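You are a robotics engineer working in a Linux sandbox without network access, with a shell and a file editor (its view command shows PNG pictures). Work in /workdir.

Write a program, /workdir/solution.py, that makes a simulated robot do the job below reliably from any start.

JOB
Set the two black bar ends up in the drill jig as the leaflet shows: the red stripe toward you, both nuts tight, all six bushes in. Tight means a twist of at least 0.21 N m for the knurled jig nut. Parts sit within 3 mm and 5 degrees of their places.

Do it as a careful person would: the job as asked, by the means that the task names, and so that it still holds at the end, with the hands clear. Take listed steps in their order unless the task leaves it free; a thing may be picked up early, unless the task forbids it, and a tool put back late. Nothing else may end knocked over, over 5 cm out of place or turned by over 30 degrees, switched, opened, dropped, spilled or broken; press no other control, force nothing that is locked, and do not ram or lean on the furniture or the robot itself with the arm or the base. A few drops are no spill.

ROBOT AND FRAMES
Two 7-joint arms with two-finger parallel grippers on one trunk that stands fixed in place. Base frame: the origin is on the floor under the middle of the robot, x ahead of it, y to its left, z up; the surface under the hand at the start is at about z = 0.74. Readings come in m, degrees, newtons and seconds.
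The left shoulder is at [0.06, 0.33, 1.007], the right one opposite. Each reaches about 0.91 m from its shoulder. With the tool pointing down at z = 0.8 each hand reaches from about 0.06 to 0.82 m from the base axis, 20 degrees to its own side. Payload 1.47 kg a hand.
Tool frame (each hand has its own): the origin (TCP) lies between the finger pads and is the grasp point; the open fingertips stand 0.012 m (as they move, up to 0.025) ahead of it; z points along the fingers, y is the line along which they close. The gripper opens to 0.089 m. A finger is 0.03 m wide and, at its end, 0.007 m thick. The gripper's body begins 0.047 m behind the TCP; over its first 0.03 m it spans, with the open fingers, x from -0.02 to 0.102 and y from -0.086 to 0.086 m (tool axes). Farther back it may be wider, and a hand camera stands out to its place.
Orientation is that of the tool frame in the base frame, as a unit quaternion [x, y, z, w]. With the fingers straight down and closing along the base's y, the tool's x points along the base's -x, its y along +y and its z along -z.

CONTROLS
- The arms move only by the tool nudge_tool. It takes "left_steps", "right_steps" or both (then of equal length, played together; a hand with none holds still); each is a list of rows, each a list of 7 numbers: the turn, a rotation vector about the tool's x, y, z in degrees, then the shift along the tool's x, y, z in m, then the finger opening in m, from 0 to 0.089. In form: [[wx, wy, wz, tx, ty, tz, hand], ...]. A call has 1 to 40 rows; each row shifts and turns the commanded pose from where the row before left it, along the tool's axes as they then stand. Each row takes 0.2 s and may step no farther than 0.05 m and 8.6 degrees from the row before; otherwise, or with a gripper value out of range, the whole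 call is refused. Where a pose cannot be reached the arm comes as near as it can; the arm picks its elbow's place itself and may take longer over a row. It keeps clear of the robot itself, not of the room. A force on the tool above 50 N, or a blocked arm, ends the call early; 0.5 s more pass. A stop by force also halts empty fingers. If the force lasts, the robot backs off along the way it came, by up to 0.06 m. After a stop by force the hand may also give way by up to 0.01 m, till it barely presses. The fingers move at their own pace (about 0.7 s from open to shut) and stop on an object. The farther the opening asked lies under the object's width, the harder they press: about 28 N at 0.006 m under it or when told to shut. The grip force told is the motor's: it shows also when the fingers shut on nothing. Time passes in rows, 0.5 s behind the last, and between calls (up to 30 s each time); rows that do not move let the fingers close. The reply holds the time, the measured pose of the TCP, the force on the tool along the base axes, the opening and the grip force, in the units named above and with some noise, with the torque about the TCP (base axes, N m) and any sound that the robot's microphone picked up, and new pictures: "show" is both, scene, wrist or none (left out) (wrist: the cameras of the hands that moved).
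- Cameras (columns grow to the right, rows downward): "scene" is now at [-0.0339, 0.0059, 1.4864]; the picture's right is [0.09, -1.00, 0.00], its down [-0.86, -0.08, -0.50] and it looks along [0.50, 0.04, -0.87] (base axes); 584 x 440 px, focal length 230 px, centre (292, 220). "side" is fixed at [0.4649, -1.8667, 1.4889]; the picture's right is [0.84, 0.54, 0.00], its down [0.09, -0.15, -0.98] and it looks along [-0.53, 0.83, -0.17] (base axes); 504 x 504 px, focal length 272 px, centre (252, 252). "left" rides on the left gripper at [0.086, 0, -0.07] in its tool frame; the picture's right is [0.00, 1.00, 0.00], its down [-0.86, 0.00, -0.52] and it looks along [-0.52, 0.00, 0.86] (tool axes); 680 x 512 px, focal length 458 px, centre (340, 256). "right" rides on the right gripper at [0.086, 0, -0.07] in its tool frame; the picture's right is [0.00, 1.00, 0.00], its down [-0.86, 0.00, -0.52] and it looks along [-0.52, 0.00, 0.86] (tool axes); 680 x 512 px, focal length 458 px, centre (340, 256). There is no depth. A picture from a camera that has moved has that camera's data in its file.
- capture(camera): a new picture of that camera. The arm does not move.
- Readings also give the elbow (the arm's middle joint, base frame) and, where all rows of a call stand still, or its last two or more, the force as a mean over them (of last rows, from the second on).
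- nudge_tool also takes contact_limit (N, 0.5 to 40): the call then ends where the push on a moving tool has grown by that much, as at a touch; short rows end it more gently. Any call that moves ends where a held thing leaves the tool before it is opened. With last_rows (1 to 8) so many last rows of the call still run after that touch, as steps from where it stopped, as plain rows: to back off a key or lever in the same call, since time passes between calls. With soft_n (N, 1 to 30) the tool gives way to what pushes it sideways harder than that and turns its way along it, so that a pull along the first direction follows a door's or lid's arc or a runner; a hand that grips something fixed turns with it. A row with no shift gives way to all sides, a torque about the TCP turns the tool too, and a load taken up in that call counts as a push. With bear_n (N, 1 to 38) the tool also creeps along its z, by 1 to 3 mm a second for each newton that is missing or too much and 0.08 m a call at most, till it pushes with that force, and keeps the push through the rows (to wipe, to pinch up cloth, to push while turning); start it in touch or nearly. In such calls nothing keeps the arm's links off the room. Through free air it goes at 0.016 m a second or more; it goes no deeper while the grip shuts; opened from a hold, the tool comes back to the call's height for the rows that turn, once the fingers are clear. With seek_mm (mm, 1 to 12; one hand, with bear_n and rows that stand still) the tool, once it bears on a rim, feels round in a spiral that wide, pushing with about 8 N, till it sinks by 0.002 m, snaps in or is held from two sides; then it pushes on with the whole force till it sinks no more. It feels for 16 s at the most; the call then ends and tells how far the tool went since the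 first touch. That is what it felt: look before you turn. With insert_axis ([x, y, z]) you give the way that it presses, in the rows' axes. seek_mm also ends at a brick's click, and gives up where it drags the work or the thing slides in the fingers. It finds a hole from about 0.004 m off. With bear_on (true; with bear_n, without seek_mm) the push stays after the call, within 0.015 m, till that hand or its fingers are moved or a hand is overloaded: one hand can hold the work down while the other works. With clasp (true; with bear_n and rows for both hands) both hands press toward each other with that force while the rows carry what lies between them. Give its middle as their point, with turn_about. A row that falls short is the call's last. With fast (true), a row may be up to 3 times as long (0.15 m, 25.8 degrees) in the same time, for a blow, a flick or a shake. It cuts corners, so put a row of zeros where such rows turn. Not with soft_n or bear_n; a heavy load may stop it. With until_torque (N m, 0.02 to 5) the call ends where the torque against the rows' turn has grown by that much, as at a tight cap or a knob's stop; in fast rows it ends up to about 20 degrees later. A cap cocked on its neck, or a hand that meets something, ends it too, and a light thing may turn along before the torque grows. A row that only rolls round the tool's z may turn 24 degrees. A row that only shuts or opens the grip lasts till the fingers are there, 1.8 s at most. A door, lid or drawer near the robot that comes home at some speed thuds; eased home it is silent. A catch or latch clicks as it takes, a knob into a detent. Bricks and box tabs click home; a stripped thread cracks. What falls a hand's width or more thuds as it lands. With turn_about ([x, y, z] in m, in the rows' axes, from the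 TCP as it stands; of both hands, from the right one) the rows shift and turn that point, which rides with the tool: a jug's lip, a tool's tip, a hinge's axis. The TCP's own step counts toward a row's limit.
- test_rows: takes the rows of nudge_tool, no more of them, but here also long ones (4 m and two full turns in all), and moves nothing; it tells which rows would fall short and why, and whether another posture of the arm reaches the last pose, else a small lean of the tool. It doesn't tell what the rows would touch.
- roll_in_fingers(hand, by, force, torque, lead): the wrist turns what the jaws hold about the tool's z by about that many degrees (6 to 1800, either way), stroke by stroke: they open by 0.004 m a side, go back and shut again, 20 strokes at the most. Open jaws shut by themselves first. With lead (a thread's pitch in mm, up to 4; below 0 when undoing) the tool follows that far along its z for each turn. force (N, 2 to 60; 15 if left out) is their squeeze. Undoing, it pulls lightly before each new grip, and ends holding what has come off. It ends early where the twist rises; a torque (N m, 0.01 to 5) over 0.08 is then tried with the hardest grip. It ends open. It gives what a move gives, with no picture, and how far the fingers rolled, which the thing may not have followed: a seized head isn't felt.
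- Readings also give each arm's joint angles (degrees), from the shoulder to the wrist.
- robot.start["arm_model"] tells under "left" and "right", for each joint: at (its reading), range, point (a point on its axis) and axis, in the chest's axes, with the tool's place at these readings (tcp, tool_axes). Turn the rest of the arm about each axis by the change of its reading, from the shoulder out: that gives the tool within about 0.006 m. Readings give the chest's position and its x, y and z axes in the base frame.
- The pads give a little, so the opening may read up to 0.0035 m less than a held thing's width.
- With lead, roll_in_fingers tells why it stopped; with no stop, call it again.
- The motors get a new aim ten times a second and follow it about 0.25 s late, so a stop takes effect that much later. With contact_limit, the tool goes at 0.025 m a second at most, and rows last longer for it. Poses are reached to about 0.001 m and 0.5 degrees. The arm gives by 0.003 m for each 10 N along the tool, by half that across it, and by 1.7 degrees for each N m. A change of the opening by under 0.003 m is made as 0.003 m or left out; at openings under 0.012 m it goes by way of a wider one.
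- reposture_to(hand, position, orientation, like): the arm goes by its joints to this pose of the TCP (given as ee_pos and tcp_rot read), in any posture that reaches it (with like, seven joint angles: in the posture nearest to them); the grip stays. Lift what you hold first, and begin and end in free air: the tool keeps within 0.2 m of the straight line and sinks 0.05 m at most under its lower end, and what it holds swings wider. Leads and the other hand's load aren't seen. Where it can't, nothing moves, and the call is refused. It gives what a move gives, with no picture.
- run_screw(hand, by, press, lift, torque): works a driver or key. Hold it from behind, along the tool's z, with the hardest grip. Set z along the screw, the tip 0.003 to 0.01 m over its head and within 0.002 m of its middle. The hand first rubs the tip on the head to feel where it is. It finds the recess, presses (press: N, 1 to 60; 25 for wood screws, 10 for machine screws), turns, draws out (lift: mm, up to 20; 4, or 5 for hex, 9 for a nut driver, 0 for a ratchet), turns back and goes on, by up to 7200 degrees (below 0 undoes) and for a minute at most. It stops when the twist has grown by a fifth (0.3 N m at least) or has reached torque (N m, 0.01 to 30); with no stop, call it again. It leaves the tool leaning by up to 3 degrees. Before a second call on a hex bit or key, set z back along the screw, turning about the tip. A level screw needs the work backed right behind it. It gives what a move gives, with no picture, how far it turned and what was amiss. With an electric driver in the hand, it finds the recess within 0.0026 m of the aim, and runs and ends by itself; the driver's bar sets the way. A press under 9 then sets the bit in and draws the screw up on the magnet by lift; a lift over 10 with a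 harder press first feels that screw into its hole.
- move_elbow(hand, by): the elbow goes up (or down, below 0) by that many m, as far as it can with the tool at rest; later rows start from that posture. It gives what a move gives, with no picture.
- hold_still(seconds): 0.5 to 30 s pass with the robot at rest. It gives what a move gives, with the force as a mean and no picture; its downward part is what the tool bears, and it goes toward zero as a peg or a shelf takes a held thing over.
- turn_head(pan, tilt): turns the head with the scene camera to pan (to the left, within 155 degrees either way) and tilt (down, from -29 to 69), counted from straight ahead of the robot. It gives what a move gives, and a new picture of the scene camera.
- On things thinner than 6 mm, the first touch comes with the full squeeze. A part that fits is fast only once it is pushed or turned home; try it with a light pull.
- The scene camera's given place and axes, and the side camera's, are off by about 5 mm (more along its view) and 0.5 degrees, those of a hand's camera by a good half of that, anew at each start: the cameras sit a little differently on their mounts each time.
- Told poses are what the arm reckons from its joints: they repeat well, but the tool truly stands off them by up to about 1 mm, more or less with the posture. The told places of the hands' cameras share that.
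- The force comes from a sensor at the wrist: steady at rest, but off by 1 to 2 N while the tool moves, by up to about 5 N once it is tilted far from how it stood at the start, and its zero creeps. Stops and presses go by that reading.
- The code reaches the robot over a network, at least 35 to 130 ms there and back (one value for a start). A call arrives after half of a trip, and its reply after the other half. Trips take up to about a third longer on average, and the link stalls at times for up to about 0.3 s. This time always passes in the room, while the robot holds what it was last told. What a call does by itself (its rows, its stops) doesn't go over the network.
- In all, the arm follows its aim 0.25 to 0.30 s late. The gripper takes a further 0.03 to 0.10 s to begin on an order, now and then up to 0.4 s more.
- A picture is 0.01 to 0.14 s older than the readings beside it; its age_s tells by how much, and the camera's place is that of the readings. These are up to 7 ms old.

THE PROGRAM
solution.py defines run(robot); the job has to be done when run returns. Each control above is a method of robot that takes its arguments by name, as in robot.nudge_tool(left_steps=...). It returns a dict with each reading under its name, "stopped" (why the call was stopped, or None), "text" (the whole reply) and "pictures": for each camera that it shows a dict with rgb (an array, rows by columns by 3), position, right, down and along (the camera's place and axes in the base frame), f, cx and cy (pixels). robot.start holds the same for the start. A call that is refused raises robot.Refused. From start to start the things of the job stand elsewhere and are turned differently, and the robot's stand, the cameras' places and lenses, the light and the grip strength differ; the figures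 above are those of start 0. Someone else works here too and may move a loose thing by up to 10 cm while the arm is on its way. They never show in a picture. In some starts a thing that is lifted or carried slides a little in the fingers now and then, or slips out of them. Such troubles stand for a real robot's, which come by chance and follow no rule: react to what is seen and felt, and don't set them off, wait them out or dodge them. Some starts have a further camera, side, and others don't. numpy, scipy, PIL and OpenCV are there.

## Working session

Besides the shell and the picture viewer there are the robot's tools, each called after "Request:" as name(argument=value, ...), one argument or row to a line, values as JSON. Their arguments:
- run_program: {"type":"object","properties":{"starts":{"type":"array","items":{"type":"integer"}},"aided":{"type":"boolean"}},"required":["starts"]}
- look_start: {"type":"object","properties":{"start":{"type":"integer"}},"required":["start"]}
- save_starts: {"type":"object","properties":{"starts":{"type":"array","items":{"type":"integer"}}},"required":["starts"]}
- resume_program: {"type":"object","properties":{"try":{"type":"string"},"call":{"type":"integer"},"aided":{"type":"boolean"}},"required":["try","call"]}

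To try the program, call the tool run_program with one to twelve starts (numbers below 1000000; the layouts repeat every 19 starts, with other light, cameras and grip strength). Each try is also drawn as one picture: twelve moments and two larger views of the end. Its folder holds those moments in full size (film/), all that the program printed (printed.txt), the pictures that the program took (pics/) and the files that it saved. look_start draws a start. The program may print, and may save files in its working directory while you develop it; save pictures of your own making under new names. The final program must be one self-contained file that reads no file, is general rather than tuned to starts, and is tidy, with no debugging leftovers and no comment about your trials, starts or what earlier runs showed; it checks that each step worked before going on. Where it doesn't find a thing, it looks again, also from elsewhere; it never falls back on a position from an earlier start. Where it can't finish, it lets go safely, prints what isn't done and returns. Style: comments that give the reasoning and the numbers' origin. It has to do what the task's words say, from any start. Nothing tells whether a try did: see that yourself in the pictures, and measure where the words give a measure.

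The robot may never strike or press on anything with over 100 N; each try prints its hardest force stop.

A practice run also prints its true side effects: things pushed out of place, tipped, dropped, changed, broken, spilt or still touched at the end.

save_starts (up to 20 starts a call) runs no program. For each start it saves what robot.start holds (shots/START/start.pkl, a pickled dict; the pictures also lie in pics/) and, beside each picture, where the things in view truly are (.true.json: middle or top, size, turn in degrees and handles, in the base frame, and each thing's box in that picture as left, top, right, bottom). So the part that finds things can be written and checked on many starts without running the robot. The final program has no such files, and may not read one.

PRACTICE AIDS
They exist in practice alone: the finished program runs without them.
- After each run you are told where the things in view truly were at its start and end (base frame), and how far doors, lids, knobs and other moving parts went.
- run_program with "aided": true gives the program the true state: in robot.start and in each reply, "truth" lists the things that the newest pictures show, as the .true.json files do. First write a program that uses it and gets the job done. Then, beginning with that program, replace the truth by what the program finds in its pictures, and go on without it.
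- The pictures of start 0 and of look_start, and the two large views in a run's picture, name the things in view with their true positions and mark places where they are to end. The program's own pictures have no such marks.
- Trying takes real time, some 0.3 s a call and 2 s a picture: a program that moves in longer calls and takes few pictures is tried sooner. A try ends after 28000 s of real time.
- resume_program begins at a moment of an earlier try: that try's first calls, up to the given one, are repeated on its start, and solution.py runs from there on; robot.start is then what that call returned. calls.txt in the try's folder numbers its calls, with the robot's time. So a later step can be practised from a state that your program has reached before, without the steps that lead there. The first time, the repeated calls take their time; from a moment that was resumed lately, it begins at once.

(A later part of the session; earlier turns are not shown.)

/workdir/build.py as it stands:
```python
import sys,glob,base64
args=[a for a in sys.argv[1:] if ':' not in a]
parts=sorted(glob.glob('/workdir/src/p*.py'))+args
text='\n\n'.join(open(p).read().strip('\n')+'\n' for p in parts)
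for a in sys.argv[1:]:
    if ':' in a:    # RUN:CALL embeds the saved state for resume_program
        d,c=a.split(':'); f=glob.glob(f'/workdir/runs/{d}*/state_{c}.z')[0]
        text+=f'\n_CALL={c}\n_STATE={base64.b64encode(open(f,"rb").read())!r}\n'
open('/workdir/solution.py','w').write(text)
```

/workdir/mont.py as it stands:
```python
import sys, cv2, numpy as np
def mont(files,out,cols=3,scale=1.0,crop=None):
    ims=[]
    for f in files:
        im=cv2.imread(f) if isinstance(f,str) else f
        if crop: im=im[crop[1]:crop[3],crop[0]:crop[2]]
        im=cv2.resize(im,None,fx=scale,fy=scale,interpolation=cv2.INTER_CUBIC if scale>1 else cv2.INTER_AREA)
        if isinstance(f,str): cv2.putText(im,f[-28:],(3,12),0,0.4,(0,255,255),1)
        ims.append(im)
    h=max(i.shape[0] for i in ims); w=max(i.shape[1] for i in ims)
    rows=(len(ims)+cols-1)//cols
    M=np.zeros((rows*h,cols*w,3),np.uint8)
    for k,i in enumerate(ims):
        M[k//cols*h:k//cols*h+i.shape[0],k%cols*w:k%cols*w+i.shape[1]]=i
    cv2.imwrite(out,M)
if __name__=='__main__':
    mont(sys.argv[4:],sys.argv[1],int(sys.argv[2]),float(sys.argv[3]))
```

```bash
cd /workdir && cat src/p8*; cat ed.py lib.py t2.py e_drop.py
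```

```text
# ------------------------------------------------------------------- the job

# Where a part is tried in turn: mm toward the shoulder, mm to the side, and degrees about its axis.
TRIES = [(0, 0, 0), (0, 0, 0), (0.7, 0, 0), (0, 0.7, 0), (0, -0.7, 0), (-0.8, 0, 0), (1.2, 1, 0), (1.2, -1, 0)]
BUSH_TRIES = [(0, 0, turn) for turn in (0, 30, -30, 0, 15, -15)]
LEEWAY = 2.2 * MM       # a part that is home is seen up to 1.5 mm higher


class Job(Bench):
    def work(self):
        while self.todo:
            self.carry_out(self.todo[0])
            del self.todo[0]

    def carry_out(self, step):
        """Does a step.  Whatever goes wrong, it frees the hand, looks over the bench and tries again."""
        fallen = None
        for attempt in range(7):
            try:
                if attempt:
                    self.free_hand()
                if attempt or self.vacant is None:
                    self.survey(attempt, fallen)
                if step.kind is BAR:
                    self.clear_the_way()
                return self.tighten(step) if step.tighten else self.bring(step)
            except Trouble as trouble:
                print(f"Trying to {step}: {trouble}.")
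                if attempt or isinstance(trouble, Lost):
                    fallen = step.kind
        raise Trouble(f"there is no way to {step}")

    def bring(self, step):
        # One that is stuck in its seat comes first.  Of two loose ones, the one
        # that lies farther left goes to the left side, which is done first.
        base = self.plate if step.kind in BUSHES else self.jig
        part = max((part for part in self.parts if part.kind is step.kind),
                   key=lambda part: (part.base is base, part.frame[1, 3]), default=None)
        if part is None:
            raise Trouble("none is to be seen")
        seat = shifted(step.seat, UP * part.kind.stop * MM)
        for _ in range(3):              # one that is upside down is laid on its side before it is stood up
            choice = self.plan(part, part.frame, base.frame @ seat)
            if choice:
                break
            self.move_aside(part, base.frame @ seat)
        else:
            raise Trouble(f"no hand can take the {part}")
        self.take(part, *choice)
        try:
            self.insert(base, seat)
        except Lost:                    # if it slipped out over its seat, it may have fallen into it
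            if np.linalg.norm((part.frame - base.frame @ seat)[:2, 3]) > 5 * MM:
                raise
            part.pass_to(base)
            part.place = pose(*seat[:3, 3], yaw_of(part.place))
        self.withdraw(choice[1])
        self.confirm(part, (base.frame @ step.seat)[2, 3], part.kind.stop * MM)
        self.parts.remove(part)
        self.seated.append(part)

    def tighten(self, step):
        """Runs a nut down its thread (M8, 1.25 mm a turn) to 0.3 N m, which is well over the 0.21 asked for."""
        nut = min(self.seated, key=lambda part: distance(part.frame, self.jig.frame @ step.seat))
        choice = self.plan(nut, nut.frame, nut.frame)
        if choice is None:
            raise Trouble("no hand can reach it")
        self.reach_for(nut, *choice)
        hand, stopped = self.hand, None
        for _ in range(6):              # a call lasts a minute, or about three turns; it takes six
            stopped = hand.call("roll_in_fingers", hand=hand.name, by=1800, force=20, torque=0.3, lead=1.25)["stopped"]
            hand.aim = hand.tool
            if stopped:
                break
        self.withdraw(choice[1])
        self.confirm(nut, (self.jig.frame @ step.seat)[2, 3], 0)
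        if "rose to the torque" not in (stopped or ""):
            raise Trouble(f"it doesn't take the torque ({stopped})")

    def confirm(self, part, z, allowed):
        """Sees that a part is at most so much above its home at the height z; else notes where it is."""
        home = at_height(part.frame, z)
        starts = [shifted(home, UP * up * MM) for up in range(0, 13, 3)]
        for _ in range(2):              # from close by, and then from higher up
            share = refit(part, starts, [self.hand.look()], (0.6, 0.6, 1.5, 1.5, 1.5, 1), self.known, reach=8)
            self.rise()
            if share > 0.5:
                break
        note("   seen", round(share, 2), ((inverse(home) @ part.frame)[:3, 3] / MM).round(2), turn_between(home, part.frame).round(1))
        if share <= 0.5:
            part.frame = home
            self.lose(part)
            raise Lost(f"the {part} isn't to be seen in its place")
        proud = part.frame[2, 3] - z
        if proud > allowed + LEEWAY:
            part.askew = 3
            raise Trouble(f"the {part} stands {proud / MM:.0f} mm too high")
        part.frame, part.askew = shifted(home, UP * proud * (proud > LEEWAY)), 0

    def lose(self, part):
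        """The next survey is to look for a part anew."""
        if part in self.parts:
            part.pass_to(None)

    # Making room

    def clear_the_way(self):
        """Moves the parts out that the bar ends, which overhang the jig, would hem in."""
        ghosts = [Part(BAR, self.jig.frame @ step.seat) for step in STEPS if step.kind is BAR]
        points = np.vstack([ghost.skin for ghost in ghosts])
        for part in [part for part in self.parts if part.base is None and part.kind is not BAR]:
            if np.linalg.norm(points[:, :2] - part.frame[:2, 3], axis=1).min() < 0.09:
                self.parts += ghosts
                hemmed_in = not self.holds(part, part.frame, part.frame)
                del self.parts[-2:]
                if hemmed_in and self.holds(part, part.frame, part.frame, aside=True):
                    self.move_aside(part, at_height(self.jig.frame, OVER_ALL))

    def move_aside(self, part, target):
        """Stands a part up at a free place, from where it can be taken to its target.

        If that can't be done in one go, it is laid on its side where it can be stood up.
        """
        for rest in part.kind.rests[:2]:
            spots = self.free_spots(part, rest)
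            holds = self.holds(part, part.frame, spots[0], aside=True) if spots else []
            for spot in spots:
                choice = self.choose(part, holds, spot)
                onward = target if upright(spot) else pose(*spot[:2, 3], BENCH, yaw_of(spot @ pose(pitch=-rest[0])))
                if choice and self.plan(part, spot, onward, aside=not upright(spot)):
                    self.take(part, *choice)
                    self.put_down(spot)
                    return
        raise Trouble(f"no hand can take the {part}")

    # Taking

    def reach_for(self, part, hand, grip, frame):
        """Brings a hand's open fingers round a part, which is taken to be in the like pose frame."""
        part.frame = frame
        self.change_to(hand)
        tool = part.frame @ grip.tool
        hand.set_fingers(grip.wide)
        hand.travel(at_height(tool, CARRY), tool)
        # Look from 90 mm up, and again with the fingertips 8 mm over it.
        up = unit(UP - tool[:3, 1] * tool[2, 1])
        over = part.skin[:, 2].max() + 8 * MM - lowest(finger_shape(grip.wide), tool)
        views = []
        for height, slack, reach in ((0.09, 4, 14), (over, 1, 6)):
            if hand.feel(shifted(part.frame @ grip.tool, up * height), 5 * MM, 6):
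                raise Trouble(f"the fingers met something over the {part}")
            views.append(hand.look())
            part.fit(views, slack, slack, self.known, reach=reach)
            # It has to show in the newest picture: someone may have moved it in between.
            if fit(part, views[-1:], (0.3, 0.3, 0.3, 0, 0, 0), self.known, reach=2) < 0.45:
                self.lose(part)
                raise Trouble(f"the {part} isn't where it was")
        tool = part.frame @ grip.tool
        hand.move(shifted(tool, up * over))
        hand.feel(tool, 3 * MM, 6)
        if hand.tool[2, 3] > tool[2, 3] + 2 * MM:
            raise Trouble(f"the fingers met something beside the {part}")

    def take(self, part, hand, grip, frame):
        self.reach_for(part, hand, grip, frame)
        width = hand.set_fingers(grip.shut)
        if not grip.fits(width):
            raise Trouble(f"the fingers shut to {width / MM:.1f} mm on the {part}")
        hand.part, hand.grip = part, grip
        part.pass_to(hand)
        part.place = shifted(part.place, (0, -(part.place @ grip.tool)[1, 3], 0))    # the pads have centred it
        hand.move(shifted(hand.aim, UP * 18 * MM), 4 * MM)
        self.rise()

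    def rise(self):
        if self.hand.aim[2, 3] < CARRY - MM:
            self.hand.move(at_height(self.hand.aim, CARRY))

    # Setting down

    def carry(self, frame, height):
        """Brings the held part so many mm over a place.

        Gives the like pose that the hand holds it for, and whether it met something on its way down.
        """
        hand, part = self.hand, self.hand.part
        cost, frame = self.best_turn(hand, part, frame, hand.grip)
        if not np.isfinite(cost):
            raise OutOfReach(f"the hand can't bring the {part} there")
        tool = frame @ inverse(part.place)
        above = shifted(tool, UP * height * MM)
        if distance(hand.aim, above) > 5 * MM or np.linalg.norm(turn_between(hand.aim, above)) > 5:
            self.rise()
            hand.travel(at_height(tool, CARRY), tool)
        return frame, hand.feel(above, 5 * MM, 6)

    def see_hold(self, view):
        """A part may have slid down between the pads, or swung about the line between them; tells if it is found."""
        hand, part = self.hand, self.hand.part
        pads, before = hand.tool @ hand.grip.pinch, part.frame
        starts = [shifted(pads @ pose(pitch=pitch) @ inverse(pads) @ before, UP * -slid * MM)
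                  for pitch in (0, 6, -6, 12, -12) for slid in (0, 3, 6, -3)]
        found = refit(part, starts, [view], (0.5, 0.3, 1.2, 0.5, 2, 0.7), self.known, pivot=pads, reach=8) > 0.45
        if not found:
            part.frame = before
        return found

    def insert(self, base, seat):
        """Puts the held part into its seat; if it sticks, draws it out and tries anew."""
        hand, part = self.hand, self.hand.part
        height = part.kind.depth + 10
        for inward, aside, turn in BUSH_TRIES if part.kind in BUSHES else TRIES:
            with suppress(OutOfReach):
                frame, touched = self.carry(base.frame @ seat @ pose(yaw=turn), height)
                place, view = inverse(base.frame) @ frame, hand.look()
                if touched or not self.see_hold(view):
                    raise Trouble(f"the {part} isn't in the fingers as it was, or something is in its way")
                self.see_base(base, view)
                # A push makes the arm give way outward, so it starts 0.3 mm toward the shoulder.
                toward = unit((hand.arm.shoulder - frame[:3, 3]) * (1, 1, 0))
                shift = (0.3 + inward) * toward + aside * np.cross(UP, toward)
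                tool = shifted(base.frame @ place @ inverse(part.place), shift * MM)
                if self.push_home(tool):
                    hand.let_go(base)
                    part.place = place
                    return
                hand.move(shifted(hand.aim, UP * 8 * MM), 2 * MM)
                hand.move(shifted(tool, UP * height * MM), 4 * MM)
        raise Trouble(f"the {part} doesn't go in")

    def see_base(self, base, view):
        """The tool stands off its told pose by up to 1 mm, by posture: so the seat is found in this very one."""
        hand, above = self.hand, self.hand.aim
        if hand.part.kind is PLATE:     # it hides the jig, which has to be seen from beside it
            hand.move(shifted(above, base.frame[:3, :3] @ (-0.08, 0, 0.02)))
            view = hand.look()
        share = fit(base, [view], (1, 1, 0.5, 0, 0, 0.3), self.known)
        if hand.aim is not above:
            hand.move(above)
        if share < 0.45:
            raise Trouble(f"the place for the {hand.part} doesn't look as it should")

    def push_home(self, tool):
        """Lowers the held part from just over its seat; tells whether the tool got down to its pose."""
        hand, kind = self.hand, self.hand.part.kind
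        force = 8 if kind is NUT else 12

        def short():
            return (hand.tool[2, 3] - tool[2, 3]) / MM

        hand.settle(shifted(tool, UP * (kind.depth + 2.5) * MM))
        # Aimed 5 mm into the seat, the arm pushes with about 8 N if the part stays on the rim.
        hand.feel(shifted(tool, UP * (kind.depth - 5) * MM), 1.5 * MM, force)
        note("   mouth", round(short() - kind.depth, 2), hand.read("force"))
        if short() > kind.depth - 3 and kind not in BUSHES:
            # On a chamfer, giving way to the side (0.2 mm for each N) lets it slide in.
            tool = shifted(tool, np.clip(0.2 * hand.read("force") * (1, 1, 0), -1, 1) * MM)
            hand.feel(shifted(tool, UP * (kind.depth - 6) * MM), 1 * MM, force)
            note("   gave", round(short() - kind.depth, 2), hand.read("force"))
        if short() > kind.depth - 3:
            return False
        if short() < 7 or not hand.feel(shifted(tool, UP * 4 * MM), 3 * MM, force):
            hand.feel(shifted(tool, UP * -4 * MM), 1.5 * MM, force)
        note("   home", round(short(), 2), hand.read("force"))
        return short() < 2.5

    def put_down(self, spot):
        """Sets the held part down at a free spot on the bench."""
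        hand, part, grip = self.hand, self.hand.part, self.hand.grip
        frame, touched = self.carry(spot, 20)
        if not touched:
            if self.see_hold(hand.look()):
                hand.move(shifted(frame @ inverse(part.place), UP * 5 * MM), 4 * MM)
            hand.feel(at_height(hand.aim, (frame @ inverse(part.place))[2, 3] - 8 * MM), 1 * MM, 2.5)
        hand.let_go(None)
        part.frame, part.askew = frame, 0
        self.withdraw(grip)
        self.rise()

    def withdraw(self, grip):
        self.hand.set_fingers(grip.wide)
        self.hand.move(shifted(self.hand.aim, UP * 25 * MM), 5 * MM)

    def free_hand(self):
        """Sets down what the hand holds, and lifts the hand clear."""
        hand, part = self.hand, self.hand.part
        if part:
            self.rise()
            for rest in part.kind.rests:
                for spot in self.free_spots(part, rest):
                    if hand.part and np.isfinite(self.best_turn(hand, part, spot, hand.grip)[0]):
                        with suppress(OutOfReach):
                            self.put_down(spot)
        if hand.part:                   # with no free spot in reach, it goes on what lies below
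            hand.feel(at_height(hand.aim, BENCH), 4 * MM, 4)
            hand.let_go(None)
        hand.set_fingers(max(hand.opening, hand.read("width") + 7 * MM))
        self.rise()


def run(robot):
    job = Job(robot)
    try:
        job.work()
    except Trouble as trouble:
        print(f"Giving up, since {trouble}.  Not done: {'; '.join(map(str, job.todo))}.")
        with suppress(Trouble):
            job.free_hand()
    with suppress(Trouble):
        job.hand.park()
def sub(p,a,b):
    p='/workdir/src/'+p if '/' not in p else p
    s=open(p).read(); assert s.count(a)==1,(p,a,s.count(a)); open(p,'w').write(s.replace(a,b))
def cut(p,a,b,new):
    p='/workdir/src/'+p if '/' not in p else p
    s=open(p).read(); i=s.index(a); j=s.index(b,i) if b else len(s); open(p,'w').write(s[:i]+new+s[j:])
import glob,pickle,json,time,sys,os
for _f in sorted(glob.glob('/workdir/src/p*.py')): exec(compile(open(_f).read(),_f,'exec'))
from mont import mont
np.set_printoptions(precision=4,suppress=True,linewidth=170)
def tool_of(r,h):
    T=np.eye(4);T[:3,:3]=Rotation.from_quat(r[h+'_tcp_rot']).as_matrix();T[:3,3]=r[h+'_ee_pos'];return T
def start_views(i):
    st=pickle.load(open(f'/workdir/shots/{i}/start.pkl','rb'))
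    return st,[View(st['pictures'][h],Camera(),tool_of(st,h),.089) for h in HANDS]
def bgr(v,g=.75): return (255*(np.clip(v.rgb,0,255)/255)**g).astype(np.uint8)[:,:,::-1].copy()
class Fake:
    """kinematic stand-in: reposture only"""
    class Refused(Exception): pass
    def __init__(s,i):
        s.start=pickle.load(open(f'/workdir/shots/{i}/start.pkl','rb')); s.state={k:v for k,v in s.start.items() if k!='pictures'}; s.n=0
    def reposture_to(s,hand,position,orientation,like):
        s.n+=1; s.state.update({hand+'_ee_pos':position,hand+'_tcp_rot':orientation,hand+'_joint angles':like,'stopped':None}); return dict(s.state)
def fake(i):
    robot=Fake(i); readings=dict(robot.start)
    L,R=hands=[Hand(robot,n,readings) for n in HANDS]
    views=[h.view(robot.start) for h in hands]
    room=Room(views); L.other,R.other=R,L; L.room=R.room=room
    return robot,L,R,room,views
def load_views(path):
    raw=pickle.load(open(path,'rb')); cams={h:Camera() for h in HANDS}
    V=[View(p,cams[h],T,w) for h,p,T,w,_ in raw]
    truth={}
    for r in raw:
        for t in r[4] or []: truth[(t['name'],tuple(t['centre']))]=t
    return V,list(truth.values()),[r[0] for r in raw]
def mask_im(v):
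    im=np.zeros(v.rgb.shape,np.uint8); im[v.mask('bench')]=(40,70,100); im[v.mask('beech')]=(0,200,200); im[v.mask('green')]=(0,160,0); im[v.mask('red')]=(0,0,255); im[v.mask('brass')]=(0,140,255)
    b,m=v.mask('black'),v.mask('metal'); im[b]=(255,0,0); im[m]=(255,255,255); im[b&m]=(255,150,150); return im
def overlay(v,things,others=(),z=1,crop=None,pad=30,g=.65):
    im=cv2.resize(bgr(v,g),None,fx=z,fy=z,interpolation=cv2.INTER_CUBIC); U=[]
    for t in things:
        P,_=visible_edges(v,t,others); uv=v.project(P)[0]; U.append(uv)
        for u,w in (uv+.5)*z-.5: cv2.circle(im,(int(round(u)),int(round(w))),1 if z>1 else 0,(0,255,0),-1)
    if crop and len(np.vstack(U)):
        U=np.vstack(U); lo=np.maximum(U.min(0)-pad,0).astype(int)*z; hi=(U.max(0)+pad).astype(int)*z; im=im[lo[1]:hi[1],lo[0]:hi[0]]
    return im
def note(*a): pass
def job_for(d):
    i=int(d.split('start')[1].split('_')[0])%19; V,T,H=load_views(d+'/views.pkl')
    job=Job(Fake(i)); job.right.park(); job.room=job.left.room=job.right.room=Room(V[:2]); job.room.survey(V[:6])
    job.jig=Thing(JIG,search(JIG,'green',[pose(z=JIG_TOP,yaw=a) for a in range(-20,21,2)],V[2:6],[],job.room.area)[0])
    fit(job.jig,V[6:10],(10,10,0,0,0,2),reach=14,calibrate=True); job.take_stock(V[2:6]); job.left.travel(tool_pose(.45,.1,.94,180))
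    return job,V,T
def map_im(job,z=1):
    im=np.zeros(job.room.area.shape+(3,),np.uint8); im[job.room.area]=(60,100,150)
    def put(P,c):
        ij=((P-MAP[0,0])[:,:2]/CELL).round().astype(int); k=(ij>=0).all(1)&(ij<im.shape[:2]).all(1); im[ij[k,0],ij[k,1]]=c if np.ndim(c)<2 else c[k]
    for th in job.known: put(th.skin,255)
    put(job.room.leaflets.data,(0,160,0))
    h=(job.strays[:,2]-BENCH)/.075; put(job.strays,np.c_[255*(1-h),0*h,255*h].astype(np.uint8))
    return cv2.resize(im[::-1,::-1].copy(),None,fx=z,fy=z,interpolation=cv2.INTER_NEAREST)
class Run:
    def __init__(s,d):
        s.d=d=glob.glob(f'/workdir/runs/{d}*')[0] if '/' not in d else d
        s.raw=pickle.load(open(d+'/views.pkl','rb')); s.fits=pickle.load(open(d+'/fits.pkl','rb')); s.cams={h:Camera() for h in HANDS}; s.cache={}
        s.v(0).colour; s.v(1).colour
        for f in s.fits: s.cams[s.raw[f['views'][0]][0]].mount=f['mount']
    def v(s,n):
        if n not in s.cache: h,p,T,w,_=s.raw[n]; s.cache[n]=View(p,s.cams[h],T,w)
        return s.cache[n]
    def thing(s,name,F):
        K={s.kind.name:s.kind for s in STEPS}
        return Part(K[name],F) if name in K else Thing({'jig':JIG,'block':BLOCK}[name],F)
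    def fit(s,i,which='after'):
        f=s.fits[i]; return s.thing(f['name'],f[which]),[s.v(n) for n in f['views']],[s.thing(*o) for o in f['others']]
    def show(s,i,z=3,crop=True,pad=25):
        t,V,O=s.fit(i); return overlay(V[-1],[t],O,z,crop,pad)
from lib import *
def note(*a): pass
class J(Job):
    line=''
    def take(s,part,hand,grip,frame):
        G=part.kind.grips; k=[g is grip for g in G]; s.hand.cur=s.cur=part
        s.line+=' '+part.kind.name[:3]+':'+hand.name[0]+(str(k.index(True)) if any(k) else 'L%d'%round(np.degrees(np.arccos(-(frame@grip.tool)[2,2]))))
    def put_down(s,spot): s.line+='>(%d,%d%s)'%(spot[0,3]*1e3,spot[1,3]*1e3,'' if upright(spot) else ' side'); s.cur.frame=spot
    def insert(s,base,seat): s.cur.base=base; s.cur.place=seat.copy()
    def confirm(s,part,z,allowed): part.frame=at_height(part.frame,z)
    def withdraw(s,*a): pass
    def tighten(s,step):
        nut=min(s.seated,key=lambda part: distance(part.frame,s.jig.frame@step.seat)); s.line+=' T' if s.plan(nut,nut.frame,nut.frame) else ' [noT]'
    def overview(s,a): return s.V[2:6]
    def views_from(s,tools): return s.V[6:10]
def offline(d):
    i=int(d.split('start')[1])%19; raw=pickle.load(open(d+'/views.pkl','rb')); job=J(Fake(i)); cams={h.name:h.camera for h in job.hands}
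    for c in cams.values(): c.wood=None
    job.V=[View(p,cams[h],T,w) for h,p,T,w,_ in raw[:10]]; job.start_views=job.V[:2]; job.V[0].colour; job.V[1].colour
    job.survey(0,None); job.left.travel(tool_pose(.45,.1,.94,180)); return job
if __name__=='__main__':
  for d in sorted(glob.glob('runs/00[67]_start*')+glob.glob('runs/014_start*')):
    i=int(d.split('start')[1])
    if len(sys.argv)>1 and str(i) not in sys.argv[1:]: continue
    t0=time.time(); job=offline(d); job.line='%d n%d: '%(i,len(job.parts))
    while job.todo:
        step=job.todo[0]
        try:
            if step.kind is BAR: job.clear_the_way()
            job.tighten(step) if step.tighten else job.bring(step)
        except Trouble as e: job.line+=' [%s]'%e
        del job.todo[0]
    print(job.line.replace(':l0','').replace(':l1','').replace(':l3',''),'%.0fs'%(time.time()-t0),flush=True)
def _insert(self, base, seat):
    hand, part = self.hand, self.hand.part
    depth = part.kind.depth; grip = hand.grip
    view, frame = self.hover(base.frame @ seat, depth + 12)
    seat = inverse(base.frame) @ frame
    fit(base, [view], (1, 1, 0.5, 0, 0, 0.3), self.known)
    home = base.frame @ seat
    out = unit((home[:3,3] - hand.arm.shoulder) * (1,1,0)); side = np.cross(UP, out)
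    rng = np.random.default_rng(1)
    def tool(h, r=0, t=0):
        tip = apply(part.place, np.zeros(3))
        T = (home @ grip.tool).copy(); T[:3,3] = home[:3,3] + (UP*(depth+h) + out*r + side*t)*MM - T[:3,:3] @ tip
        return T
    def state():
        d = (part.frame[:3,3] - home[:3,3]) / MM; F = hand.read('force')
        return 'r %5.2f t %5.2f h %5.2f F %4.1f %4.1f %4.1f' % (d@out, d@side, d[2]-depth, F@out, F@side, F[2])
    def go(T, still=1, **k):
        rows, hand.aim = hand.rows_to(T, 2*MM), T
        hand.nudge(rows + [np.zeros(6)]*still, **k)
    def true_z():
        hand.look()
        near = [t for t in _views[-1][4] if 'bush' in t['name'] and np.linalg.norm(np.array(t['centre'][:2]) - home[:2,3]) < 0.05]
        return [(np.array(t['centre'])*1e3).round(1).tolist() for t in near]
    for i in range(24):
        r, t = rng.uniform(-0.7, 0.7, 2)
        go(tool(2.0, r, t)); a = state()
        go(tool(-2.5, r, t)); b = state()
        hand.let_go(base); hand.set_fingers(grip.wide)
        z = true_z()
        note('#', i, a[:15], '|', b, '|', z)
        if not z: break
        up = z[0][2] - 807
        if abs(up) > 13: break
        go(shifted(home @ grip.tool, UP*max(up, 0)*MM))
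        hand.set_fingers(grip.shut)
        hand.part, hand.grip = part, grip; part.base = hand; part.place = inverse(grip.tool)
        go(tool(6))
        self.see_hold(); note('# hold', _six(grip.tool @ part.place))
    raise SystemExit
Job.insert = _insert
_work = Job.work
def work(self):
    try: _work(self)
    except SystemExit: pass
Job.work = work
```

```bash
cd /workdir && python3 build.py d_log.py && python3 -m pyflakes solution.py 2>/dev/null | head; ls runs | tail -15; df -h /workdir | tail -1
```

```text
011_start3
012_start3
013_start3
014_start19
014_start20
014_start21
014_start22
014_start23
014_start24
014_start25
014_start26
014_start27
014_start28
014_start29
014_start30
/dev/vda        252G  3.5G   78G   5% /
```

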